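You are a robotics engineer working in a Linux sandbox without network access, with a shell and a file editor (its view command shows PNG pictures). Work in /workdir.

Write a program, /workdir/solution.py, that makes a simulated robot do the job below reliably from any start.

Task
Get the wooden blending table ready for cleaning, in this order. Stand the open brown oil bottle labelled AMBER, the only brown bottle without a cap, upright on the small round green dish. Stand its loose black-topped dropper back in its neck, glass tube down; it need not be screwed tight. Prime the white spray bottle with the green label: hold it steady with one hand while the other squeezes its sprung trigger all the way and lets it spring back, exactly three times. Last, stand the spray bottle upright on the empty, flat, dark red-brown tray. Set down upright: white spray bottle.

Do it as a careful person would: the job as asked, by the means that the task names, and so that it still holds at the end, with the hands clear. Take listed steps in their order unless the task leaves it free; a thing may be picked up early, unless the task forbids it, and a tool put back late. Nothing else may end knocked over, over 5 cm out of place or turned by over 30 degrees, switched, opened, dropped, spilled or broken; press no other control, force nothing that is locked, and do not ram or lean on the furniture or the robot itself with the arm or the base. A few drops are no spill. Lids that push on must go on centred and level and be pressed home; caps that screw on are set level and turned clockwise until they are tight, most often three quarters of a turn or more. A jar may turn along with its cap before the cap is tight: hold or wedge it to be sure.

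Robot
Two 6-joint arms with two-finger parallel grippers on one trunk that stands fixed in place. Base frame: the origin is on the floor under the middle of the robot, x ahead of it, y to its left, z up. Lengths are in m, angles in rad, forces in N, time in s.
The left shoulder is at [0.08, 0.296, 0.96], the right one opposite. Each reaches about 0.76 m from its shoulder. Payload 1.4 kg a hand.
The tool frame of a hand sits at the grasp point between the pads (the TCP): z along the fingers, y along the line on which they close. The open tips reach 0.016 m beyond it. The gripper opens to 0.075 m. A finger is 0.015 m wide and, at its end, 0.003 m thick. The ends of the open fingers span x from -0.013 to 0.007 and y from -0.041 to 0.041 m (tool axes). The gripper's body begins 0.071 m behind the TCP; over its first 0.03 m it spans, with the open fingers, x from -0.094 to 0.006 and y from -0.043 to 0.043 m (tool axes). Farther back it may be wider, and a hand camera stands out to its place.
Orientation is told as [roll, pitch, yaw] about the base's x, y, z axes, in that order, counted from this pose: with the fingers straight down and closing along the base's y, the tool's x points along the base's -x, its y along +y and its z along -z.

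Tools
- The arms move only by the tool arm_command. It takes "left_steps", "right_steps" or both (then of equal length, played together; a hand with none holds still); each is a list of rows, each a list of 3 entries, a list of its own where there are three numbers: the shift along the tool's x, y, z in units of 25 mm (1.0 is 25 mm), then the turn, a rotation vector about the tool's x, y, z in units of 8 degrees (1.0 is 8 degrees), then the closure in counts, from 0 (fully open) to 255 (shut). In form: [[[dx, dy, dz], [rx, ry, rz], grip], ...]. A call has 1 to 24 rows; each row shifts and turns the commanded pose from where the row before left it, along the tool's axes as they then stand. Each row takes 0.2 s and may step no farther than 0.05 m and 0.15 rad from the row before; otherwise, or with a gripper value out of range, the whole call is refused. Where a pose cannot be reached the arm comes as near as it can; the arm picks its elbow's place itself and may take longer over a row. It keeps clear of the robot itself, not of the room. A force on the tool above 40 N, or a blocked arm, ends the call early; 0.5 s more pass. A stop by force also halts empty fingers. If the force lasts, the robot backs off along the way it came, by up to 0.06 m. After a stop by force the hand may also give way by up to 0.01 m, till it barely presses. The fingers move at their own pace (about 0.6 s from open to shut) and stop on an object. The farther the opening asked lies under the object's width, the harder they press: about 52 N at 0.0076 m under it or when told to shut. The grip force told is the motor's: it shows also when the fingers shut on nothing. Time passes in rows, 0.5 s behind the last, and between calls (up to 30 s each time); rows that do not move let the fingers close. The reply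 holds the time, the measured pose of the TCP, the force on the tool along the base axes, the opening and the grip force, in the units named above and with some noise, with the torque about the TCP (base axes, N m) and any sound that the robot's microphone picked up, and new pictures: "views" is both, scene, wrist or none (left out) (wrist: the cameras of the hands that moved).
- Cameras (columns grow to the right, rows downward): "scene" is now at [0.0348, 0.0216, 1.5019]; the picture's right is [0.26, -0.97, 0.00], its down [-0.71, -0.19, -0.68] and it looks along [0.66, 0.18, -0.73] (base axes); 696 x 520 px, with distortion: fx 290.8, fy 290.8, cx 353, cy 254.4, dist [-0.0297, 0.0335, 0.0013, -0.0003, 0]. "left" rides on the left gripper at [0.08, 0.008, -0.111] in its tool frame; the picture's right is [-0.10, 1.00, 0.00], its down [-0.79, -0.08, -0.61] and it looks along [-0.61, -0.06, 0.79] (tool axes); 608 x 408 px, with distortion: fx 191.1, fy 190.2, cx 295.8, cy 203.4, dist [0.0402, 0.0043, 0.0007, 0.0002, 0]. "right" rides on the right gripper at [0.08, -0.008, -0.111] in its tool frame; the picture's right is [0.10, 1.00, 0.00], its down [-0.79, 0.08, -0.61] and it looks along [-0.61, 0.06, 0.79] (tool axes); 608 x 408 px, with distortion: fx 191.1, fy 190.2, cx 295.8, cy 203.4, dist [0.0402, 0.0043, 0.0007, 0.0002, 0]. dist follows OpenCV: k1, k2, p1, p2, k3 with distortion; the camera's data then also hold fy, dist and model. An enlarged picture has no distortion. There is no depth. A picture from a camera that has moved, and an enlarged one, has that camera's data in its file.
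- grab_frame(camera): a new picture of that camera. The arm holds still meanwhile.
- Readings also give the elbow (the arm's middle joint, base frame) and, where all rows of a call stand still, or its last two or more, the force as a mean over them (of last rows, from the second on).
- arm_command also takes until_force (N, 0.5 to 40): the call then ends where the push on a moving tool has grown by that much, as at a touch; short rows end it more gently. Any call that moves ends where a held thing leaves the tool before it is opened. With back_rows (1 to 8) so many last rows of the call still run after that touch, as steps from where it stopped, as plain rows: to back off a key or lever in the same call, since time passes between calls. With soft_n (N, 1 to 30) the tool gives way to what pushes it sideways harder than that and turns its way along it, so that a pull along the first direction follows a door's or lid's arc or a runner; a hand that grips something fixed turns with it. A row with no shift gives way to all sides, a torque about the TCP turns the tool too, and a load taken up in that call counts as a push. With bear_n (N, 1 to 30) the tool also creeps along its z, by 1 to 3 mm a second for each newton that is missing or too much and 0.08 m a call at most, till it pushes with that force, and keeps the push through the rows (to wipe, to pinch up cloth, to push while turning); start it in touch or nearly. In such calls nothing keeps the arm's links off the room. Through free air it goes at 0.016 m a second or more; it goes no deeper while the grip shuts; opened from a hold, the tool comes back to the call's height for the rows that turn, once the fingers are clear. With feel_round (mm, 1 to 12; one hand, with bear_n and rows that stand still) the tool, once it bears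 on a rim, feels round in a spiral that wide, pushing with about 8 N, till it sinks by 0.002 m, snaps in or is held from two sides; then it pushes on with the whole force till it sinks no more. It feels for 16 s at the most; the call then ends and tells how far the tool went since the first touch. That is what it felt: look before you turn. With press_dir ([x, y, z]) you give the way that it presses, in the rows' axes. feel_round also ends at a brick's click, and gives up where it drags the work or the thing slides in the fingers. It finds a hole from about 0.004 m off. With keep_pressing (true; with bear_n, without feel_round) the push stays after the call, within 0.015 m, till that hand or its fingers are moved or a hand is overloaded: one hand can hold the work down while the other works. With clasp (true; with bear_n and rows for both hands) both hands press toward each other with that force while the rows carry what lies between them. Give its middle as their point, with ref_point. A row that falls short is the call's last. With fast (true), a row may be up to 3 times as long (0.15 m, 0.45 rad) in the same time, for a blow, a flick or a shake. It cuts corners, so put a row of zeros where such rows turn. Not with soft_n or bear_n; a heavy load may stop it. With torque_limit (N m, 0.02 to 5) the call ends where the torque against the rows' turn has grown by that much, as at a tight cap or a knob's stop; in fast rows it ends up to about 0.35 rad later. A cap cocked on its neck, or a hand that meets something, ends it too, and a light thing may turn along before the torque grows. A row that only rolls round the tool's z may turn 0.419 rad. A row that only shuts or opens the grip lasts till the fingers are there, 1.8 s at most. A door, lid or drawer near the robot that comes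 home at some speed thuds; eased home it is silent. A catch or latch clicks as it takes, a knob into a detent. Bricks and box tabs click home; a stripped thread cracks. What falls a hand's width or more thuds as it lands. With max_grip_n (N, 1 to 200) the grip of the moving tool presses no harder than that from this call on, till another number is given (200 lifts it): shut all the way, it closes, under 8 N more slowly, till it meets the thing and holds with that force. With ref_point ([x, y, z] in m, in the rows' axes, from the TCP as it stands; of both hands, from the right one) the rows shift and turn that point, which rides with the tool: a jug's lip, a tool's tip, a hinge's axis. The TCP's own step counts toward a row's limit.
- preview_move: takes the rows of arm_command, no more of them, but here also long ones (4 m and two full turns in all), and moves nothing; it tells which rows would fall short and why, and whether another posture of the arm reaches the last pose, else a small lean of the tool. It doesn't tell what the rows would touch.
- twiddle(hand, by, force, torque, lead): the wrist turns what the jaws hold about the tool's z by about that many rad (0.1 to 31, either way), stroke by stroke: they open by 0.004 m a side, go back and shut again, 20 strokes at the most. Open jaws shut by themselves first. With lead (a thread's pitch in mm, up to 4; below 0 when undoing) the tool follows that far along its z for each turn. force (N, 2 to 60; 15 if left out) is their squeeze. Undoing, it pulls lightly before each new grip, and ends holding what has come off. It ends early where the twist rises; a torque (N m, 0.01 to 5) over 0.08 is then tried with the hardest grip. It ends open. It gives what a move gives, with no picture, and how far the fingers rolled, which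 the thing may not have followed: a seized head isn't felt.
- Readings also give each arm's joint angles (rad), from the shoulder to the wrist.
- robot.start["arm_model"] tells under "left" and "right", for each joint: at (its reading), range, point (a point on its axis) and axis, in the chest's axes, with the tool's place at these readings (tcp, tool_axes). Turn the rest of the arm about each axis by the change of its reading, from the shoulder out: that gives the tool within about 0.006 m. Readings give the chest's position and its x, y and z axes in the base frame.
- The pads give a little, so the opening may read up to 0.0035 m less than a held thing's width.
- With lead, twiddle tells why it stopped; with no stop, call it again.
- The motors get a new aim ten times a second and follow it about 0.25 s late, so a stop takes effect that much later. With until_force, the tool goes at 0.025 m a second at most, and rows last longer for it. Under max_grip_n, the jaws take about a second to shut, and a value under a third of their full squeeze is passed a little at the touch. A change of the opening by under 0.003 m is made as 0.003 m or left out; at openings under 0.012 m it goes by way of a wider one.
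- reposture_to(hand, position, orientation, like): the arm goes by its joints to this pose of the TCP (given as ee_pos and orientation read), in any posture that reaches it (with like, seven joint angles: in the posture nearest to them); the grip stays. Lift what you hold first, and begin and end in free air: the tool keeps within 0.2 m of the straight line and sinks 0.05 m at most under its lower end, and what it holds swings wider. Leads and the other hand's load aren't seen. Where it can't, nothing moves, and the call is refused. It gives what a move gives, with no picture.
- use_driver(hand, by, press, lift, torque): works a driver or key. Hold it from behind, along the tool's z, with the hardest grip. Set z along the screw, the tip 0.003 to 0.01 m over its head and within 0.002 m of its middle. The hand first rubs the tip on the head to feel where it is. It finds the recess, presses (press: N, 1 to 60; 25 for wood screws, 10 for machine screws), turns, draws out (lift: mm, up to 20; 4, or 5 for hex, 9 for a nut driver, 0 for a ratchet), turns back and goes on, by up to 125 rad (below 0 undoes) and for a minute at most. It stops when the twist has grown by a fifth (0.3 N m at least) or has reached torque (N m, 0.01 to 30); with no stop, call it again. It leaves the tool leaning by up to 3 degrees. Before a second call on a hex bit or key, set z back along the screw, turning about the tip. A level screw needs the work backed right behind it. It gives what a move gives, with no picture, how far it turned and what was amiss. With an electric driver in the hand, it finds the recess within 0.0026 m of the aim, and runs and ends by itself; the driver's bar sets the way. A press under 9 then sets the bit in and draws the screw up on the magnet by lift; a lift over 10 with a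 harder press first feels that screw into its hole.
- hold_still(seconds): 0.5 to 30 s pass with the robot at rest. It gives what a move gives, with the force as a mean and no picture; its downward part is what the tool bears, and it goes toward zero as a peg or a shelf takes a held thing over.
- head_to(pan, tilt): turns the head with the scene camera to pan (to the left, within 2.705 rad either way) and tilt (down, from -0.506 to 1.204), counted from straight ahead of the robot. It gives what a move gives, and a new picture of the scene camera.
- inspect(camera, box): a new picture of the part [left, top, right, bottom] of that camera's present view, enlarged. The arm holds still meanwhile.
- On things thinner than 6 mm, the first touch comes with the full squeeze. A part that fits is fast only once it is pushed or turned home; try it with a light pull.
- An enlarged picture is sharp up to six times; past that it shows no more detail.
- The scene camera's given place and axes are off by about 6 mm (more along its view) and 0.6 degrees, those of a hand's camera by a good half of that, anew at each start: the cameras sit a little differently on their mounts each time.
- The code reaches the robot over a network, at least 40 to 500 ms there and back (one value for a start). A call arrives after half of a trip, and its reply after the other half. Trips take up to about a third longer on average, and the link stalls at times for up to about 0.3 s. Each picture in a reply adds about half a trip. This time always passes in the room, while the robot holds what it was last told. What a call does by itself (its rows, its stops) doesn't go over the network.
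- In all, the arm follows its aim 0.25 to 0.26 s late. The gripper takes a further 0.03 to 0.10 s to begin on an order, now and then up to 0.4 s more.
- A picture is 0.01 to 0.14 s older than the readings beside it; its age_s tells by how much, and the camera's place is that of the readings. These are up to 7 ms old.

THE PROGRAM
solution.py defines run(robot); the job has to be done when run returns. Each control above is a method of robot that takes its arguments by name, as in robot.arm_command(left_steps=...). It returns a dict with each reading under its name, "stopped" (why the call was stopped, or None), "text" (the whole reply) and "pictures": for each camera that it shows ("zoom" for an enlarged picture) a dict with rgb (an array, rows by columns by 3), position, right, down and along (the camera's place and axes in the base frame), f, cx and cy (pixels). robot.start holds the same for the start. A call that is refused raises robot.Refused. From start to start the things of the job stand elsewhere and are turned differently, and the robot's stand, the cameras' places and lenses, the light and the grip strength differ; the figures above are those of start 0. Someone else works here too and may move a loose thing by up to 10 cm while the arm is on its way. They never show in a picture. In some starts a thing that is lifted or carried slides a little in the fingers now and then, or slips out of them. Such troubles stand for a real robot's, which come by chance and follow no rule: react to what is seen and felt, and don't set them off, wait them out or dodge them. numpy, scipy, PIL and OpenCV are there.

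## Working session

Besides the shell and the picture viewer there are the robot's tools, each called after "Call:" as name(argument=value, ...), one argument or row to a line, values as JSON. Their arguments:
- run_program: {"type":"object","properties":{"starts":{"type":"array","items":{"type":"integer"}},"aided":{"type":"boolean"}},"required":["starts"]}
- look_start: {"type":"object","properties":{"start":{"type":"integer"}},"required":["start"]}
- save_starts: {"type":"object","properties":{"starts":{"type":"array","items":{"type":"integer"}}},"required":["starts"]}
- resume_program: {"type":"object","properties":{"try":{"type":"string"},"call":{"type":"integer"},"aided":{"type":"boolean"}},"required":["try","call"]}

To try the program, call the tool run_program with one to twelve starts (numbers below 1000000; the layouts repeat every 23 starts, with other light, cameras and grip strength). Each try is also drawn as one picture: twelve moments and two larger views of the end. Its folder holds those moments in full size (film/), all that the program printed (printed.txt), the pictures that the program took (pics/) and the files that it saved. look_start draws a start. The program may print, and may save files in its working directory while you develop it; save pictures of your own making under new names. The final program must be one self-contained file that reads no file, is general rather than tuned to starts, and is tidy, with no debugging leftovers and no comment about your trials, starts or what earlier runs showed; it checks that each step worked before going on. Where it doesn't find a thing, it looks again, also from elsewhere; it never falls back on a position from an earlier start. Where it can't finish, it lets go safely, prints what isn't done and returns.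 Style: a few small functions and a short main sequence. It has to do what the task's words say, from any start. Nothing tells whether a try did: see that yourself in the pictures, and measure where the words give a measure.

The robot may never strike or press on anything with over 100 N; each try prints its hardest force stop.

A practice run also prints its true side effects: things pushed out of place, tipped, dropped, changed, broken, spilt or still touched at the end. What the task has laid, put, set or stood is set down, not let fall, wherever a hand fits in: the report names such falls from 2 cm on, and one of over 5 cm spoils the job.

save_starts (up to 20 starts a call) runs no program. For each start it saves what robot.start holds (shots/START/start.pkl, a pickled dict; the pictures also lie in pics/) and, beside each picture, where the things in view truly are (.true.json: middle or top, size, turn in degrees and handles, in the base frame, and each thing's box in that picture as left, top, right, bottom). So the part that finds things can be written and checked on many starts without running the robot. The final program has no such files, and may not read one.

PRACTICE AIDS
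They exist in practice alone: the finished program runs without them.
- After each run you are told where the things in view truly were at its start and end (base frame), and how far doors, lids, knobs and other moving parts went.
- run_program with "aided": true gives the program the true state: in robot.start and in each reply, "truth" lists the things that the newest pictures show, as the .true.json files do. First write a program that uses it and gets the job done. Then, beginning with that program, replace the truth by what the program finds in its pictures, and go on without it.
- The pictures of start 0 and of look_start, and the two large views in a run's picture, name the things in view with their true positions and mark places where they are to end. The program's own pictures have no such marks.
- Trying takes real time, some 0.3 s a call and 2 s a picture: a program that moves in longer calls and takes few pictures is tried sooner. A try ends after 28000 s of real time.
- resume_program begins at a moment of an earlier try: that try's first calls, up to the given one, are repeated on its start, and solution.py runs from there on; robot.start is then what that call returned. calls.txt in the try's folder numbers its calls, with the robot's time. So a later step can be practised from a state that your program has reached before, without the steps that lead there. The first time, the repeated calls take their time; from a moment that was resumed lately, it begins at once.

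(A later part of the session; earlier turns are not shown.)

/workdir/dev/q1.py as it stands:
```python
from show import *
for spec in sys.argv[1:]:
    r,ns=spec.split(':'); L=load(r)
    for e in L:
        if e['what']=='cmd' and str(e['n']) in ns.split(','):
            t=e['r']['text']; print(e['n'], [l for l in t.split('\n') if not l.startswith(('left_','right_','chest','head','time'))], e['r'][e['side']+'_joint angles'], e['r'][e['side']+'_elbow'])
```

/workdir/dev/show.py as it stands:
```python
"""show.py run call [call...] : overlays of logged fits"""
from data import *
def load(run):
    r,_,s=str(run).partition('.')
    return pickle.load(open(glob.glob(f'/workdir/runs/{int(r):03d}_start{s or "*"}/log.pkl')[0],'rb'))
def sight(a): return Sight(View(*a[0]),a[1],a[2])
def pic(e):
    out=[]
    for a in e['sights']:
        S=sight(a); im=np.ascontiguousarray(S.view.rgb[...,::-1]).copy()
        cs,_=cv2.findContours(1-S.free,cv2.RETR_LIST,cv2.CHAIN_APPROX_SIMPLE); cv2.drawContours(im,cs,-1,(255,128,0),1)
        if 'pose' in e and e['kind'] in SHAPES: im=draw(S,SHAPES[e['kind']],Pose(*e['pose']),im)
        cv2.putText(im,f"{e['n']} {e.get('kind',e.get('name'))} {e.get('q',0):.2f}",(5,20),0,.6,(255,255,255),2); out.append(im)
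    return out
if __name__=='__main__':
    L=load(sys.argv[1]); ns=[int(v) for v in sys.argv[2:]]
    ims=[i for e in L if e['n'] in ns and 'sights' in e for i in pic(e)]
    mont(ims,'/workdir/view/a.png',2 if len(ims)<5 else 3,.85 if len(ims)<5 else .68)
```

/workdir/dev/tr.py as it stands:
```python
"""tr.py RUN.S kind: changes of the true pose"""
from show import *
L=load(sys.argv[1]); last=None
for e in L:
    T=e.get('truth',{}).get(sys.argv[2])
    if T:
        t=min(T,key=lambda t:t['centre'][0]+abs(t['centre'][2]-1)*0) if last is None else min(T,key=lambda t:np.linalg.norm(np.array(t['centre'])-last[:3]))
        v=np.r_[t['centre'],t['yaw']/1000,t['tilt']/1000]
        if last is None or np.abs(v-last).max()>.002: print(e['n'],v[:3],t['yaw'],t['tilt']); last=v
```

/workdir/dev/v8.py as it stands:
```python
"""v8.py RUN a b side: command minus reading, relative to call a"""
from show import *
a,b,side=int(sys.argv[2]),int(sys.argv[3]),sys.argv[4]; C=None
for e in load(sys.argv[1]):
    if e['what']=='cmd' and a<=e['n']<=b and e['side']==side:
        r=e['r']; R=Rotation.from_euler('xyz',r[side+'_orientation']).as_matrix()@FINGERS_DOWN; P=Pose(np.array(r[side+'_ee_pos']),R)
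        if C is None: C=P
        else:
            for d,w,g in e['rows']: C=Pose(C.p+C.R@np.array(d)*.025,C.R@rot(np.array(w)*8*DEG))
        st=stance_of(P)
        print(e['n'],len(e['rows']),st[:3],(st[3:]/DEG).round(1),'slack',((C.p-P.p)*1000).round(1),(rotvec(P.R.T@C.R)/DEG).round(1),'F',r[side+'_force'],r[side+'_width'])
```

```bash
cd /workdir/dev; awk -F'[# ]' '$2>=225 && $2<=256' ../runs/032_start68/log.txt | cut -c1-140; python tr.py 32.68 spray | tail -8; python v8.py 32.68 233 255 right; python q1.py 32.68:252 | cut -c1-600; echo; python v8.py 32.68 40 80 right
```

```text
#225 t204   locate tray q0.84 -guess [-0.5 -0.1 -0. ] -true [ 1.7 -1.3 -0.1] lean 0.0/0 yaw 6/6
#225 t204 SURVEY unseen [] gone [] fallen [] edge 0.39 clutter 25
#225 t204 PLAN spray -> None right z0.187 p0 h15->15 [ 0.609 -0.185] [ 0.55 -0.15]
#228 t211   locate spray q0.77 -guess [ 0.4 -0.1 -0.2] -true [-0.6 -1.2 -1. ] lean 0.2/0 yaw -45/-45
#230 t211   locate spray q0.52 -guess [-4.1 -2.7 -4.2] -true [-5.1 -3.7 -5. ] lean 0.1/0 yaw -45/-45
#230 t211 HAND right shift [-3.1 -0.3  2.5] turn [ 0.8 -1.3  1.3]
#233 t213   locate spray q0.39 -guess [-0.1 -1.7 -0.5] -true [-1.1 -2.7 -1.4] lean 0.1/0 yaw -45/-45
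#238 t220 shut right 0.0317 43.2 shift [-3.   1.4  3. ] turn [ 0.7 -1.2  1.3]
#252 t234 TEXT None stopped in row 4 (right hand): the held thing left the tool; the commanded pose is now the measured one
#252 t234 SETBACK the right hand has lost its hold
56 [ 0.563 -0.015  1.109] -165.0 5
59 [ 0.575 -0.061  1.104] -178.0 6
62 [ 0.593 -0.103  1.101] 168.0 6
65 [ 0.6   -0.143  1.1  ] 154.0 9
68 [ 0.606 -0.185  1.109] 141.0 8
75 [ 0.61  -0.183  1.078] 134.0 3
84 [ 0.61  -0.184  1.065] 135.0 0
257 [ 0.686 -0.01   0.958] 176.0 91
234 6 [ 0.577 -0.194  1.104] [15.8  1.6] slack [0. 0. 0.] [0. 0. 0.] F [-4.7, -0.7, -1.2] 0.056
235 1 [ 0.582 -0.193  1.109] [15.3  0.9] slack [-0.4  0.7  0. ] [-0.3  0.3  0. ] F [-6.3, -1.8, -0.4] 0.056
236 4 [ 0.615 -0.181  1.113] [15.7  0.5] slack [ 1.  -1.4 -4.3] [-0.2  1.  -0. ] F [-4.6, -1.1, -2.0] 0.056
237 1 [ 0.616 -0.182  1.108] [15.7  1.3] slack [ 1.1 -1.6 -3.8] [-0.1  0.8 -0.1] F [-4.5, -1.0, -1.5] 0.056
238 1 [ 0.616 -0.184  1.109] [15.2  1.4] slack [ 0.6  0.3 -4.5] [-0.6  0.7  1.2] F [-3.8, 0.1, -0.2] 0.0317
239 2 [ 0.617 -0.184  1.11 ] [15.3  2.5] slack [0.1 0.4 6.6] [-0.5 -0.4  1.1] F [-4.3, -1.1, -2.9] 0.0317
240 2 [ 0.617 -0.183  1.111] [15.5  3.2] slack [-0.1 -0.6 16.9] [-0.2 -2.1  0.9] F [1.3, 0.4, 0.2] 0.0317
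241 2 [ 0.617 -0.185  1.111] [15.3  3.2] slack [-0.9 -0.2 26.8] [-0.2 -3.9  0.7] F [-1.2, -1.3, -3.5] 0.0317
242 1 [ 0.617 -0.185  1.111] [15.5  3.2] slack [-1.6  0.1 36.2] [ 0.1 -5.6  0.4] F [0.4, 1.3, -3.5] 0.0317
243 1 [ 0.617 -0.184  1.112] [15.4  3.1] slack [-2.2 -0.2 45.2] [ 0.3 -7.3  0.2] F [1.6, 0.4, -3.4] 0.0317
244 1 [ 0.617 -0.183  1.112] [15.4  3. ] slack [-2.7 -1.2 54.2] [ 0.4 -8.8 -0.1] F [-2.8, -0.1, -4.6] 0.0317
245 1 [ 0.617 -0.185  1.112] [15.2  3. ] slack [-3.3 -0.9 63. ] [  0.4 -10.3  -0.2] F [-0.1, -0.8, -4.0] 0.0317
246 1 [ 0.617 -0.185  1.113] [15.2  2.8] slack [-4.  -0.  71.3] [  0.4 -11.7  -0.4] F [1.3, 1.5, -5.8] 0.0317
247 1 [ 0.617 -0.185  1.113] [15.1  2.7] slack [-4.6  0.4 79.1] [  0.3 -12.9  -0.7] F [3.3, 0.5, -4.5] 0.0317
248 1 [ 0.617 -0.184  1.113] [15.2  2.7] slack [-5.2 -0.2 86.5] [  0.3 -14.2  -1. ] F [0.1, 0.2, -7.1] 0.0317
249 1 [ 0.617 -0.183  1.113] [15.2  2.6] slack [-5.8 -1.2 93.9] [  0.3 -15.4  -1.3] F [1.5, -0.4, -4.8] 0.0317
250 1 [ 0.617 -0.183  1.114] [15.7  2.6] slack [ -6.3  -2.  100.8] [  0.7 -16.5  -1.7] F [-3.6, -0.8, -8.5] 0.0317
251 1 [ 0.617 -0.185  1.115] [15.3  2.4] slack [ -7.2  -1.3 106.7] [  0.8 -17.4  -1.7] F [-5.9, -0.8, -11.8] 0.0317
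252 4 [ 0.61  -0.187  1.26 ] [ 13.8 -16.1] slack [-0.6  1.2  0.5] [-0.4  0.   0.2] F [-0.2, -0.2, 0.2] 0.0
253 1 [ 0.61  -0.187  1.26 ] [ 13.8 -16.1] slack [-0.7  1.1  0.5] [-0.4  0.   0.2] F [-0.3, -1.2, 0.2] 0.056
254 10 [ 0.52  -0.206  1.262] [ 14.  -16.4] slack [-1.4 -2.3 -1.4] [-0.1  0.4  0.3] F [2.6, 1.4, 0.3] 0.056
255 15 [ 0.239 -0.401  1.137] [-28.7  41.7] slack [-2.1 -1.4  4. ] [-0.1 -0.1 -0.3] F [1.1, 1.0, -2.4] 0.056
252 ["right joints allow a turn about the tool's z of: [1.92, -1.92]", 'stopped in row 4 (right hand): the held thing left the tool; the commanded pose is now the measured one'] [0.185, 0.18, 0.0, 1.569, -0.461, 1.496, -0.056] [0.1263, -0.288, 1.2201]

40 1 [ 0.567 -0.015  1.113] [53.8  1.6] slack [0. 0. 0.] [0. 0. 0.] F [-3.7, -2.6, -0.4] 0.0306
41 2 [ 0.568 -0.017  1.114] [53.7  2.4] slack [-0.9  1.5 11.4] [-0.1 -0.8 -0.5] F [-9.2, -3.4, -4.5] 0.0306
42 2 [ 0.568 -0.016  1.115] [53.8  3.2] slack [-1.1  1.8 21.8] [-0.1 -2.4 -1.5] F [-5.4, -1.8, -4.9] 0.0306
43 2 [ 0.567 -0.016  1.116] [53.8  3.3] slack [-1.2  2.1 31.1] [-0.1 -4.1 -2.6] F [3.9, 0.8, -0.1] 0.0306
44 2 [ 0.568 -0.016  1.116] [53.7  3.3] slack [-1.5  2.4 40.3] [-0.1 -5.7 -3.7] F [-3.3, -2.5, -4.0] 0.0306
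45 2 [ 0.568 -0.016  1.117] [53.5  3.2] slack [-2.   2.6 49.2] [-0.4 -7.3 -4.9] F [0.4, -0.8, -2.2] 0.0306
46 2 [ 0.568 -0.015  1.116] [54.   2.8] slack [-2.7  1.7 58.2] [-0.2 -8.5 -6. ] F [-0.6, -0.8, -3.1] 0.0306
47 1 [ 0.568 -0.015  1.117] [54.   2.8] slack [-3.5  1.  66.8] [-0.1 -9.6 -7. ] F [-1.6, -0.7, -6.0] 0.0306
48 1 [ 0.568 -0.015  1.117] [54.   2.6] slack [-4.2  0.3 74.6] [  0.1 -10.6  -8. ] F [5.2, 1.6, -4.0] 0.0306
49 1 [ 0.568 -0.015  1.118] [53.9  2.7] slack [-5.2 -0.1 82.3] [  0.3 -11.6  -8.4] F [1.0, 0.7, -6.2] 0.0306
50 1 [ 0.568 -0.015  1.119] [53.9  2.4] slack [-6.3 -0.9 88.9] [  0.4 -12.4  -8.8] F [0.2, -1.5, -7.0] 0.0306
51 1 [ 0.569 -0.015  1.119] [53.6  2.3] slack [-8.3 -1.3 95. ] [  0.2 -13.1  -9.2] F [-6.9, -1.9, -10.3] 0.0306
52 1 [ 0.569 -0.015  1.12 ] [53.6  2.2] slack [-10.2  -1.5 100. ] [ -0.  -13.7  -9.7] F [2.4, 1.8, -9.1] 0.0306
53 4 [ 0.571 -0.012  1.16 ] [54.4  0.5] slack [-13.5  -4.3  97.5] [  0.5 -12.5  -9. ] F [-5.4, -2.2, -12.8] 0.0306
54 1 [ 0.569 -0.015  1.159] [53.9  1.6] slack [-15.1  -5.2  96.1] [  0.6 -12.4  -9. ] F [4.6, 1.5, -8.2] 0.0306
57 6 [ 0.581 -0.061  1.154] [41.1  2.4] slack [-11.4  -6.4  96.8] [  1.6 -14.1  -6.8] F [12.2, 3.8, -4.7] 0.0306
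60 6 [ 0.599 -0.103  1.15 ] [26.8  2.2] slack [-12.   -6.  100.7] [  1.8 -15.7  -3.5] F [5.4, 2.7, -9.8] 0.0306
63 6 [ 0.61  -0.141  1.151] [13.2  1.2] slack [-12.9  -8.4 103.4] [  2.  -16.4   0.2] F [5.3, 2.1, -6.0] 0.0301
66 6 [ 0.616 -0.183  1.159] [-0.4 -0.3] slack [-11.9  -6.3 101.9] [  1.9 -15.8   3.9] F [-2.4, -0.8, -9.5] 0.0301
69 5 [ 0.618 -0.189  1.153] [-9.  -7.6] slack [-12.5  -2.9  82. ] [  1.3 -13.3   5.9] F [2.0, 0.9, -4.4] 0.0301
70 3 [ 0.616 -0.186  1.138] [-8.8 -6. ] slack [-10.2  -2.   77.6] [  0.5 -12.3   6.6] F [-2.9, -0.8, -5.2] 0.0301
71 1 [ 0.616 -0.184  1.134] [-8.2 -5.1] slack [-8.1 -2.8 77.3] [ -0.  -12.2   6. ] F [-0.3, 0.1, -5.7] 0.0301
72 1 [ 0.617 -0.183  1.13 ] [-7.3 -4.4] slack [-6.6 -4.2 80.4] [  0.4 -12.8   5.7] F [2.6, 1.2, -7.6] 0.0301
73 1 [ 0.618 -0.185  1.128] [-7.5 -4.3] slack [-6.6 -4.2 85.7] [  0.7 -13.6   5.7] F [-6.6, -2.5, -9.0] 0.0301
76 2 [ 0.62  -0.185  1.125] [-7.2 -5.9] slack [-8.6 -4.6 80.4] [  0.2 -13.5   5.6] F [0.3, 1.1, -2.6] 0.0301
77 2 [ 0.619 -0.185  1.116] [-6.5 -5.4] slack [-9.4 -4.7 83.6] [  0.5 -13.9   5.6] F [1.3, 0.1, -5.5] 0.0301
78 17 [ 0.618 -0.184  1.112] [-6.3 -6.1] slack [ 0.9 -2.4 -1.6] [ 0.4 -0.3 -0.5] F [-4.2, -1.2, 0.3] 0.0301
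79 1 [ 0.618 -0.184  1.112] [-6.2 -6.1] slack [ 0.8 -3.1 -1.3] [ 0.4 -0.3 -0.4] F [0.5, 0.4, -0.6] 0.056
80 10 [ 0.53  -0.173  1.108] [-6.5 -5.9] slack [-4.3 -2.9  2.5] [ 0.2 -0.5 -0.5] F [3.7, 1.0, 0.7] 0.056
```

```bash
cd /workdir/dev; awk -F'[# ]' '$2>=196 && $2<=218' ../runs/032_start65/log.txt | cut -c1-140; python tr.py 32.65 spray | tail -8; python v8.py 32.65 199 217 left; grep -h "lost its hold" ../runs/02[1-9]*/log.txt ../runs/03*/log.txt -c | paste -sd' '; grep -B1 "lost its hold" ../runs/02[1-9]*/log.txt ../runs/03*/log.txt | grep -v '^--' | cut -c9-150
```

```text
#198 t168   locate spray q0.48 -guess [-0.4  0.7 -1. ] -true [-8.3  5.6 -1.3] lean 0.1/0 yaw -31/-31
#202 t175 shut left 0.0564 44.1 shift [-4.7  3.9 -3.3] turn [-0.6  1.2  1.7]
#213 t186 SETBACK the left hand has lost its hold
#216 t194 TEXT thud None
#217 t195 TEXT thud None
#218 t195   locate spray q0.18 -guess [ 83. -45.   0.] -true [  484. -1044.  1038.] lean 0.0/91 yaw -21/-6
4 [ 0.438 -0.004  1.065] 149.0 0
218 [0.399 0.599 0.027] 174.0 91
199 7 [0.39  0.022 1.012] [-30.1  20.2] slack [0. 0. 0.] [0. 0. 0.] F [-2.9, 1.7, -1.1] 0.0748
200 2 [0.394 0.018 1.023] [-30.7  18.8] slack [-0.4  0.7 -1.6] [-0.1  0.   0.1] F [-1.7, 1.7, -2.3] 0.0748
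201 5 [0.424 0.002 1.002] [-30.6  19.3] slack [ 0.4 -0.7 -1.5] [-0.1 -0.5  0.2] F [-3.2, 2.5, 0.8] 0.0748
202 1 [0.424 0.001 1.002] [-30.8  19.1] slack [ 0.1  0.6 -1.7] [-0.4 -0.3  0.2] F [-3.1, 2.4, -0.5] 0.0564
203 2 [0.424 0.002 1.004] [-30.7  20.4] slack [-0.2 -0.8  8.6] [-0.2 -1.6 -0.1] F [1.7, -2.7, -2.0] 0.0564
204 2 [0.423 0.001 1.004] [-30.8  20.3] slack [ 0.7 -0.9 18.5] [-0.1 -2.8 -0.3] F [2.0, -2.0, -6.6] 0.0564
205 1 [0.423 0.002 1.005] [-30.8  21. ] slack [ 2.1 -2.1 27.8] [-0.  -4.6 -0.6] F [3.8, -3.3, -3.7] 0.0564
206 1 [0.422 0.002 1.005] [-30.6  21. ] slack [ 3.9 -3.5 36.6] [ 0.2 -6.4 -0.9] F [3.0, -2.0, -5.7] 0.0564
207 2 [0.422 0.002 1.006] [-30.8  21. ] slack [ 5.8 -4.7 44.9] [ 0.4 -8.2 -1.2] F [4.5, -3.6, -4.2] 0.0564
208 1 [0.422 0.002 1.006] [-30.8  21. ] slack [ 7.7 -5.9 53. ] [  0.5 -10.1  -1.5] F [1.5, -0.1, -6.6] 0.0564
209 1 [0.423 0.002 1.006] [-30.7  20.8] slack [ 9.2 -7.3 60.9] [  0.8 -11.8  -1.8] F [2.5, -1.9, -7.4] 0.0564
210 1 [0.423 0.002 1.006] [-30.7  20.7] slack [10.6 -8.8 68.6] [  1.  -13.4  -2.2] F [0.5, 1.0, -6.5] 0.0564
211 1 [0.424 0.002 1.008] [-31.   20.3] slack [ 11.1 -10.2  75. ] [  0.8 -14.5  -2.6] F [1.0, -2.1, -7.3] 0.0564
212 1 [0.424 0.001 1.01 ] [-31.   19.8] slack [ 11.  -10.5  79.6] [  0.7 -15.3  -2.8] F [1.6, -1.0, -8.1] 0.0564
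213 4 [ 0.431 -0.003  1.064] [-30.7  15.5] slack [ 4.4 -6.7 61.9] [  0.6 -11.6  -2.3] F [0.0, -0.2, -4.8] 0.0503
214 1 [ 0.431 -0.003  1.064] [-30.8  15.4] slack [ 4.4 -6.6 61.6] [  0.5 -11.5  -2.4] F [-1.4, 0.4, -7.5] 0.075
215 11 [0.345 0.046 1.097] [-31.2  15.1] slack [ 2.  -2.4 58.5] [  0.2 -11.3  -3.4] F [3.3, -2.4, -5.5] 0.075
216 16 [0.236 0.393 1.15 ] [31.3 35.5] slack [-4.3  0.2  0.5] [-0.2 -0.5  0.2] F [0.5, -0.7, 1.0] 0.075
0 0 0 0 0 0 0 0 1 0 0 1 0 0 1 0 0 0 0 2 0 0 0 0 0 0 0 0 0 0 0 0 0 0 0 0 0 1 0 0 0 0 0 0 0 0 1 0 0 1 0 0 0 0 0 0 0 1 0 0 0 0 0 0 0 0 1 0 0 0 0 0 1 0 0 0 1 0 0 1
022_start13/log.txt-#79 t95 TEXT None stopped in row 2 (left hand): the held thing left the tool; the commanded pose is now the measured one
022_start13/log.txt:#79 t95 SETBACK the left hand has lost its hold
022_start8/log.txt-#38 t44 TEXT None stopped in row 4 (right hand): the held thing left the tool; the commanded pose is now the measured one
022_start8/log.txt:#38 t44 SETBACK the right hand has lost its hold
023_start17/log.txt-#411 t440 TEXT None stopped in row 4 (left hand): the held thing left the tool; the commanded pose is now the measured one
023_start17/log.txt:#411 t440 SETBACK the left hand has lost its hold
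023_start22/log.txt-#267 t397 TEXT None stopped in row 4 (right hand): the held thing left the tool; the commanded pose is now the measured on
023_start22/log.txt:#267 t397 SETBACK the right hand has lost its hold
023_start22/log.txt-#409 t618 TEXT None stopped in row 4 (right hand): the held thing left the tool; the commanded pose is now the measured on
023_start22/log.txt:#409 t618 SETBACK the right hand has lost its hold
026_start48/log.txt-#37 t42 TEXT None stopped in row 3 (left hand): the held thing left the tool; the commanded pose is now the measured one
026_start48/log.txt:#37 t42 SETBACK the left hand has lost its hold
027_start40/log.txt-#110 t104 TEXT None stopped in row 1 (right hand): the held thing left the tool; the commanded pose is now the measured on
027_start40/log.txt:#110 t104 SETBACK the right hand has lost its hold
027_start43/log.txt-#39 t47 TEXT None stopped in row 5 (left hand): the held thing left the tool; the commanded pose is now the measured one
027_start43/log.txt:#39 t47 SETBACK the left hand has lost its hold
031_start45/log.txt-#263 t388 lower from [-1.6 -1.8 19.2]
031_start45/log.txt:#265 t396 SETBACK the right hand has lost its hold
031_start55/log.txt-#140 t151 TEXT None stopped in row 2 (left hand): the held thing left the tool; the commanded pose is now the measured one
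031_start55/log.txt:#140 t151 SETBACK the left hand has lost its hold
032_start61/log.txt-#40 t52 TEXT None stopped in row 5 (left hand): the held thing left the tool; the commanded pose is now the measured one
032_start61/log.txt:#40 t52 SETBACK the left hand has lost its hold
032_start65/log.txt-#202 t175 shut left 0.0564 44.1 shift [-4.7  3.9 -3.3] turn [-0.6  1.2  1.7]
032_start65/log.txt:#213 t186 SETBACK the left hand has lost its hold
032_start68/log.txt-#252 t234 TEXT None stopped in row 4 (right hand): the held thing left the tool; the commanded pose is now the measured on
032_start68/log.txt:#252 t234 SETBACK the right hand has lost its hold
```

```bash
cd /workdir && wc -l src/* && cat src/10_head.py src/20_view.py src/30_shapes.py src/40_fit.py
```

```text
   76 src/10_head.py
  103 src/20_view.py
   59 src/30_shapes.py
  136 src/40_fit.py
   79 src/45_find.py
  147 src/50_arm.py
  186 src/60_plan.py
  168 src/65_bench.py
  241 src/70_moves.py
  307 src/80_main.py
 1502 total
"""Oil bottle onto the dish, dropper into its neck, spray bottle primed and stood on the tray."""
from collections import namedtuple

import cv2
import numpy as np
from scipy.optimize import least_squares
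from scipy.spatial.transform import Rotation, Slerp

TABLE = 0.93
UP = np.array([0.0, 0.0, 1.0])
DEG = np.pi / 180


class Setback(Exception):
    """A step did not go as planned."""


# ---------------------------------------------------------------- poses

Pose = namedtuple("Pose", "p R")
FINGERS_DOWN = np.diag([-1.0, 1.0, -1.0])
FINGERS_AHEAD = np.array([[0.0, 0.0, 1.0], [0.0, 1.0, 0.0], [-1.0, 0.0, 0.0]])


def rot(vector):
    return Rotation.from_rotvec(vector).as_matrix()


def rotvec(matrix):
    return Rotation.from_matrix(matrix).as_rotvec()


def unit(v):
    return v / np.linalg.norm(v, axis=-1, keepdims=True)


def level(heading):
    return np.array([np.cos(heading), np.sin(heading), 0.0])


def bearing(v):
    return np.arctan2(v[1], v[0])


def shifted(pose, by):
    return Pose(pose.p + by, pose.R)


def within(frame, pose):
    """The pose as seen from frame."""
    return Pose((pose.p - frame.p) @ frame.R, frame.R.T @ pose.R)


def riding(frame, local):
    """The pose of what lies at local within frame."""
    return Pose(frame.p + frame.R @ local.p, frame.R @ local.R)


def apart(a, b):
    """The distance of two poses as seen from above."""
    return np.linalg.norm((a.p - b.p)[:2])


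def lean(pose):
    return np.arccos(pose.R[2, 2].clip(-1, 1))


def paced(way, step):
    """Poses along a way of poses, at most step apart, that start and end gently."""
    turns = Rotation.from_matrix([pose.R for pose in way])
    points = np.array([pose.p for pose in way])
    lengths = np.maximum(np.linalg.norm(np.diff(points, axis=0), axis=1), 0.3 * (turns[1:] * turns[:-1].inv()).magnitude())
    marks = np.r_[0, np.cumsum(lengths + 1e-9)]
    t = np.linspace(0, 1, int(np.ceil(1.5 * marks[-1] / step)) + 1)[1:]
    at = marks[-1] * (t * t * (3 - 2 * t)).clip(0, 1)
    return list(map(Pose, np.stack([np.interp(at, marks, x) for x in points.T], 1), Slerp(marks, turns)(at).as_matrix()))


# ---------------------------------------------------------------- pictures

class View:
    """A picture with its camera; turn and shift correct the camera's told pose."""

    def __init__(self, picture, turn=np.eye(3), shift=np.zeros(3)):
        self.rgb = picture["rgb"]
        self.size = np.array(self.rgb.shape[1::-1])
        self.position = picture["position"] + shift
        self.axes = np.array([picture[k] for k in ("right", "down", "along")]) @ turn.T
        self.focal = np.array([picture["f"], picture.get("fy", picture["f"])])
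        self.centre = np.array([picture["cx"], picture["cy"]])
        self.dist = np.array(picture.get("dist", np.zeros(5)), float)

    def pixels(self, points):
        local = (points - self.position) @ self.axes.T
        xy = local[..., :2] / np.maximum(local[..., 2:], 1e-3)
        r2 = np.minimum((xy * xy).sum(-1, keepdims=True), 5)
        k1, k2, p1, p2, _ = self.dist
        swirl = np.array([p2, p1])
        xy = xy * (1 + k1 * r2 + k2 * r2 * r2 + 2 * (xy @ swirl)[..., None]) + swirl * r2
        return self.centre + self.focal * xy

    def rays(self, pixels):
        xy = (np.reshape(pixels, (-1, 1, 2)) - self.centre) / self.focal
        xy = cv2.undistortPoints(xy, np.eye(3), self.dist).reshape(-1, 2)
        return unit(np.c_[xy, np.ones(len(xy))] @ self.axes)

    def depth(self, points):
        return (points - self.position) @ self.axes[2]

    def shows(self, pixels):
        return ((pixels >= 0) & (pixels <= self.size - 1)).all(-1)


def sample(image, pixels):
    """The image's values at pixels (any shape by 2), interpolated."""
    flat = pixels.reshape(-1, 2).astype(np.float32)
    padded = np.resize(flat, (len(flat) // 1024 + 1, 1024, 2))
    values = cv2.remap(image, padded, None, cv2.INTER_LINEAR, borderMode=cv2.BORDER_REPLICATE)
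    return values.reshape(-1, *image.shape[2:])[:len(flat)].reshape(pixels.shape[:-1] + image.shape[2:])


def ramp(values, zero, one):
    return np.clip((values - zero) / (one - zero), 0, 1)


def table_grid(step):
    x, y = np.meshgrid(np.arange(0.28, 0.86, step), np.arange(-0.56, 0.66, step), indexing="ij")
    return np.stack([x, y, np.full_like(x, TABLE)], -1)


def wood_colour(view):
    """The table top's colour in this view, in a list that is empty if it isn't shown: the reference for all colours."""
    pixels = view.pixels(table_grid(0.01))
    seen = sample(view.rgb, pixels[view.shows(pixels)]).astype(float).reshape(-1, 3)
    wood = seen[(seen[:, 2] < 0.7 * seen[:, 0]) & (seen[:, 1] > 0.55 * seen[:, 0]) & (seen[:, 0] > 90)]
    return [np.median(wood, 0)] if len(wood) > 30 else []


def colour_maps(view, wood):
    """For each colour class, how well each pixel belongs to it (0 to 1)."""
    rgb = (cv2.GaussianBlur(view.rgb.astype(np.float32), (0, 0), 0.7) / wood * [1, 0.71, 0.45]).astype(np.float32)
    r, g, b = cv2.split(rgb + 0.02)
    green = ramp(g / r, 1.0, 1.12) * ramp(g, 0.12, 0.2) * ramp(b / g, 1.25, 1.1)
    maps = {
        "rgb": rgb,
        "dark": ramp(r, 0.55, 0.35) * (1 - green),
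        "black": ramp(r, 0.3, 0.17) * (1 - green),
        "green": green,
        "teal": ramp(g / r, 0.95, 1.15) * ramp(g, 0.07, 0.13) * ramp(b / r, 0.8, 1.0),
        "pale": ramp(b / r, 0.62, 0.76) * ramp(r, 0.4, 0.55) * (1 - green),
        "glaze": ramp(g / r, 0.87, 0.98) * ramp(g, 0.08, 0.15),
        "white": ramp(b / r, 0.55, 0.68) * ramp(g, 0.12, 0.25),
        "steel": ramp(b / r, 0.5, 0.65),
        "tray": np.maximum(ramp(g, 0.2, 0.13), ramp(g, 0.45, 0.35) * ramp(b / g, 0.68, 0.8)) * ramp(g / r, 1.1, 1.0),
        "dim": ramp(g, 0.47, 0.35) * ramp(r, 0.12, 0.2) * ramp(g / r, 1.02, 0.92),
    }
    maps["oil"] = np.maximum(maps["dark"], maps["pale"])
    maps["label"] = np.maximum(maps["dark"], maps["white"] * (1 - green))
    return maps


def squaring(view, free):
    """The turn of the view that makes the room's straight edges upright and square."""
    grey = (255 * (cv2.cvtColor(view.rgb, cv2.COLOR_RGB2GRAY) / 255) ** 0.7).astype(np.uint8)
    ends = cv2.createLineSegmentDetector().detect(grey)[0].reshape(-1, 2, 2)
    length = np.linalg.norm(ends[:, 0] - ends[:, 1], axis=1)
    keep = (length > 12) & (sample(free, ends.mean(1)) > 0)
    a, b = view.rays(ends[keep, 0]), view.rays(ends[keep, 1])
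    middle, normal, weight = unit(a + b), unit(np.cross(a, b)), np.sqrt(length[keep].clip(None, 80) / 20)

    def slants(x):
        return normal @ rot(x).T / np.sqrt((1 - (middle @ rot(x).T) ** 2).clip(0.05)) / DEG

    x = np.zeros(3)
    for scale in (5, 3, 2, 1.3, 1, 0.7):
        nearest = np.arange(len(normal)), np.abs(slants(x)).argmin(1)
        trust = weight / (1 + (slants(x)[nearest] / scale) ** 2)
        x = least_squares(lambda x: np.r_[trust * slants(x)[nearest], x / (4 * DEG)], x).x
    return rot(x)


# ---------------------------------------------------------------- the things' shapes
# Convex parts as point clouds; the origin is the middle of the foot, x along the nozzle.

def rings(*levels, power=2):
    """Stacked rings from (half length, half width, height) in mm; a higher power squares them."""
    a = np.arange(0, 360, 7.5) * DEG
    c, s = (np.sign(f) * np.abs(f) ** (2 / power) for f in (np.cos(a), np.sin(a)))
    return np.vstack([np.c_[x * c, y * s, np.full_like(a, z)] for x, y, z in levels]) / 1000


def turned(*profile):
    return rings(*[(r, r, z) for r, z in profile])


def slab(half, *corners):
    """A plate of the given half thickness with (x, z) corners, in mm."""
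    return np.array([(x, y, z) for x, z in corners for y in (-half, half)]) / 1000


SHAPES = {
    "bottle": [("label", turned((22.4, 14.1), (22.4, 54.4))),
               ("dark", turned((20.2, 0), (22.1, 2.5), (22.1, 14.1))),
               ("dark", turned((22.1, 54.4), (22.1, 62), (21.4, 67), (18.4, 72), (13.5, 76), (9.5, 78.5))),
               ("dark", turned((8.9, 78), (8.9, 93)))],
    "dropper": [("black", turned((13.15, 62.4), (13.15, 80.3), (11.6, 82.8))),
                ("black", turned((6.7, 82.8), (6.7, 95))),
                ("black", turned((6.7, 94), (7.5, 101.6), (6.2, 107.4), (2.5, 109.8)))],
    "dish": [("glaze", turned((39, 8.5), (39, 10)))],
    "tray": [("tray", rings((72.3, 52.3, 1), (74.5, 54.5, 7), (74.3, 54.3, 11.5), power=15))],
    "spray": [("white", rings((47, 25, 0), *[(51, 29, z) for z in (6, 40, 70, 100)], (47, 27.5, 120), (37, 23.5, 140), power=2.8)),
              ("white", rings((37, 23.5, 140), (24, 18, 160), (17, 15, 172), power=2.3)),
              ("white", turned((15, 172), (13, 182), (13, 208))),
              ("white", slab(11, (-37, 238), (-20, 238), (43, 248), (44, 268), (-22, 269), (-31, 261))),
              ("white", slab(11, (-40, 231), (-35, 226), (-20, 238), (-37, 238))),
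              ("teal", turned((16, 208), (16, 227))),
              ("teal", turned((10.5, 227), (10.5, 238))),
              ("teal", slab(5, (33.5, 245), (39.5, 246), (46, 222), (40, 222))),
              ("teal", slab(5, (40, 222), (46, 222), (44.5, 201), (38.5, 201))),
              ("teal", slab(7, (45, 252), (57, 252), (57, 267), (45, 267)))],
}
THINGS = ("spray", "dropper", "bottle", "dish", "tray")
FALLEN = {"bottle": "fallen bottle", "dropper": "fallen dropper"}
# On its side a thing has its top toward x, and its origin under the place where it is taken.
SHAPES["fallen bottle"] = [(colour, cloud[:, ::-1] + [-0.056, 0, 0.0224]) for colour, cloud in SHAPES["bottle"]]
SHAPES["fallen dropper"] = [(colour, cloud[:, ::-1] + [-0.074, 0, 0.0131]) for colour, cloud in SHAPES["dropper"]]


def middle_of(shape):
    return np.mean([cloud.mean(0) for _, cloud in shape], 0)


def place(pose, local):
    return pose.p + local @ pose.R.T


def standing(p, yaw=0.0):
    return Pose(np.array([p[0], p[1], TABLE]), rot(UP * yaw))


# ---------------------------------------------------------------- fitting outlines

def uncovered(view, covers):
    """The mask of the pixels that these convex clouds leave free."""
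    free = np.ones(view.rgb.shape[:2], np.uint8)
    for cloud in covers:
        if view.depth(cloud).min() > 0.02:
            cv2.fillConvexPoly(free, cv2.convexHull(view.pixels(cloud).astype(np.int32)), 0)
    return free


class Sight:
    """A view with its colour maps and the mask of its free pixels."""

    def __init__(self, view, wood, covers=()):
        self.view, self.maps, self.free = view, colour_maps(view, wood), uncovered(view, covers)

    def shows(self, pixels):
        return self.view.shows(pixels) & (sample(self.free, pixels) > 0)


def outline(view, shape, pose, count=50):
    """For each part: its colour, and the local points, pixels and outward normals of its visible outline."""
    hulls, toward = [], ((view.position - pose.p) @ pose.R) * [1, 1, 0]
    for colour, cloud in shape:
        pixels = view.pixels(place(pose, cloud)).astype(np.float32)
        near = np.flatnonzero((np.abs(pixels - view.size / 2) < 2 * view.size).all(1))
        if len(near) > 3:
            order = near[cv2.convexHull(pixels[near], returnPoints=False)[:, 0]]
            hulls.append((colour, cloud[order], pixels[order], cloud.mean(0)))
    spacing = min(sum(cv2.arcLength(h[2], True) for h in hulls) / (count * (1 + len(hulls))), 400 / count)
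    parts = []
    for colour, corners, hull, _ in hulls:
        sides = np.roll(hull, -1, 0) - hull
        lengths = np.r_[0, np.cumsum(np.linalg.norm(sides, axis=1))]
        marks = np.arange(0, lengths[-1] - 0.1, spacing / (4 if colour == "teal" else 1))
        at = np.interp(marks, lengths, np.arange(len(lengths)))
        k, share = at.astype(int), (at % 1)[:, None]
        local = corners[k] + share * (np.roll(corners, -1, 0) - corners)[k]
        pixels, normals = view.pixels(place(pose, local)), unit(sides[k][:, ::-1] * [1, -1])
        keep = (np.abs(pixels - view.size / 2) < 0.7 * view.size).all(1)
        for other_colour, _, other, middle in hulls:
            if other is not hull:
                beside = np.array([cv2.pointPolygonTest(other, q, False) < 0 for q in pixels + 2 * normals])
                keep &= beside | (((local - middle) @ toward > 0) & ([colour, other_colour].count("teal") == 1))
        if keep.any():
            parts.append((colour, local[keep], pixels[keep], normals[keep]))
    return parts


def slide(sight, shape, pose, reach):
    """Score and pose where the outline, slid across the picture by up to reach, best parts colour from ground."""
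    view = sight.view
    metres = view.depth(place(pose, middle_of(shape))) / view.focal[0]
    steps = np.linspace(-reach, reach, 21) / metres
    shifts = np.stack(np.meshgrid(steps, steps), -1).reshape(-1, 1, 2)
    gap, contrasts, shown = max(2.0, steps[1] - steps[0]), [], []
    for colour, _, pixels, normals in outline(view, shape, pose, 25):
        at = pixels + shifts
        contrasts.append(sample(sight.maps[colour], at - gap * normals) - sample(sight.maps[colour], at + gap * normals))
        shown.append(sight.shows(at))
    if not shown:
        return 0.0, pose
    shown = np.hstack(shown)
    score = (np.hstack(contrasts) * shown).mean(1) / shown.mean(1).clip(0.4)
    return score.max(), shifted(pose, shifts[score.argmax(), 0] @ view.axes[:2] * metres)


def edges(sight, shape, pose, width):
    """Outline points, the pixels of the nearby edges, the normals, and how sure each edge is."""
    offsets = np.arange(-np.ceil(2.5 * width) - 3, np.ceil(2.5 * width) + 4)
    found = [(np.zeros((0, 3)), np.zeros((0, 2)), np.zeros((0, 2)), np.zeros(0))]
    for colour, local, pixels, normals in outline(sight.view, shape, pose):
        line = pixels[:, None] + offsets[:, None] * normals[:, None]
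        rgb, member = sample(sight.maps["rgb"], line), sample(sight.maps[colour], line)
        change = np.linalg.norm(rgb[:, 4:-2] - rgb[:, 2:-4], axis=2)
        own = member[:, :-6] * (1 - 0.7 * member[:, 6:]) * np.exp(-0.5 * (offsets[3:-3] / width) ** 2)
        weight = change ** 2 * own + 1e-9
        hit = pixels + normals * (weight @ offsets[3:-3] / weight.sum(1))[:, None]
        sure = (np.minimum(change / 0.1, 1) * own).max(1)
        seen = sight.shows(line[:, 1:-1]).all(1)
        found.append((local[seen], hit[seen], normals[seen], sure[seen]))
    return [np.concatenate(column) for column in zip(*found)]


def tube_line(sight, backdrop, pose, reach):
    """Like edges, for the middle of the dropper's faint glass tube: a ridge 6 mm wide that the backdrop lacks."""
    view, cell, half = sight.view, 0.00025, 11
    local = np.outer(np.linspace(0.009, 0.044, 36), UP)
    pixels = view.pixels(place(pose, local))
    normal = unit(pixels[-1] - pixels[0])[::-1] * [1, -1]
    across = normal * (cell * view.focal[0] / view.depth(place(pose, local)))[:, None]
    shifts, slants = np.arange(-int(reach / cell), int(reach / cell) + 1), np.arange(-12, 13)
    wide = shifts[-1] + slants[-1] + half + 2
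    line = pixels[:, None] + np.arange(-wide, wide + 1)[:, None] * across[:, None]
    behind = sample(backdrop.maps["rgb"], backdrop.view.pixels(view.position + view.rays(line)).reshape(line.shape))
    strip = cv2.GaussianBlur(np.log((sample(sight.maps["rgb"], line) + 0.05) / (behind + 0.05)), (0, 0), 1.2, sigmaY=2)
    steps = (strip[:, 4:] - strip[:, :-4]) * sight.shows(line)[:, 2:-2, None]
    ridge = -(steps[:, :-2 * half] * steps[:, 2 * half:]).sum(2)
    ridge = np.sign(ridge) * np.tanh(np.sqrt(np.abs(ridge)) / 0.15)
    ways = shifts[:, None, None] + slants[:, None] * np.linspace(-1, 1, len(local))
    scores = ridge[np.arange(len(local)), np.rint(ways).astype(int) + wide - half - 2].mean(2) - 0.001 * slants ** 2
    way = ways[np.unravel_index(scores.argmax(), scores.shape)]
    sure = 2 * ramp(scores.max(), 0.08, 0.2) * sight.shows(pixels)
    return local, pixels + way[:, None] * across, np.tile(normal, (len(local), 1)), sure


def fit(sights, shape, guess, spread, start=None, lines=(), axes=np.eye(3)):
    """The pose that lays the outline on the pictures' edges, and the share of the outline that is confirmed.

    spread: how far the guess may be off, along the axes (m) and about them (rad). lines: more edges, with their sights.
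    """
    middle, start = middle_of(shape), start or guess

    def pose_of(x):
        R = rot(x[3:]) @ guess.R
        return Pose(place(guess, middle) + x[:3] - R @ middle, R)

    def misses(x):
        pose = pose_of(x)
        off = [sure * ((sight.view.pixels(place(pose, local)) - hit) * normals).sum(1) / 4
               for sight, (local, hit, normals, sure) in found + list(lines)]
        return np.hstack(off + [(x.reshape(2, 3) @ axes).ravel() / spread])

    x = np.r_[place(start, middle) - place(guess, middle), rotvec(start.R @ guess.R.T)]
    for width in (8, 6, 4, 3, 2, 2):
        found = [(sight, edges(sight, shape, pose_of(x), width)) for sight in sights]
        sureness = np.hstack([edge[3] for _, edge in found])
        if sureness.sum() < 12:
            return guess, 0.0
        now = misses(x)
        slopes = np.stack([misses(x + step) - now for step in 1e-5 * np.eye(6)], 1) / 1e-5
        x = x - np.linalg.lstsq(slopes, now, rcond=None)[0]
    return pose_of(x), float(np.mean(sureness > 0.5))
```

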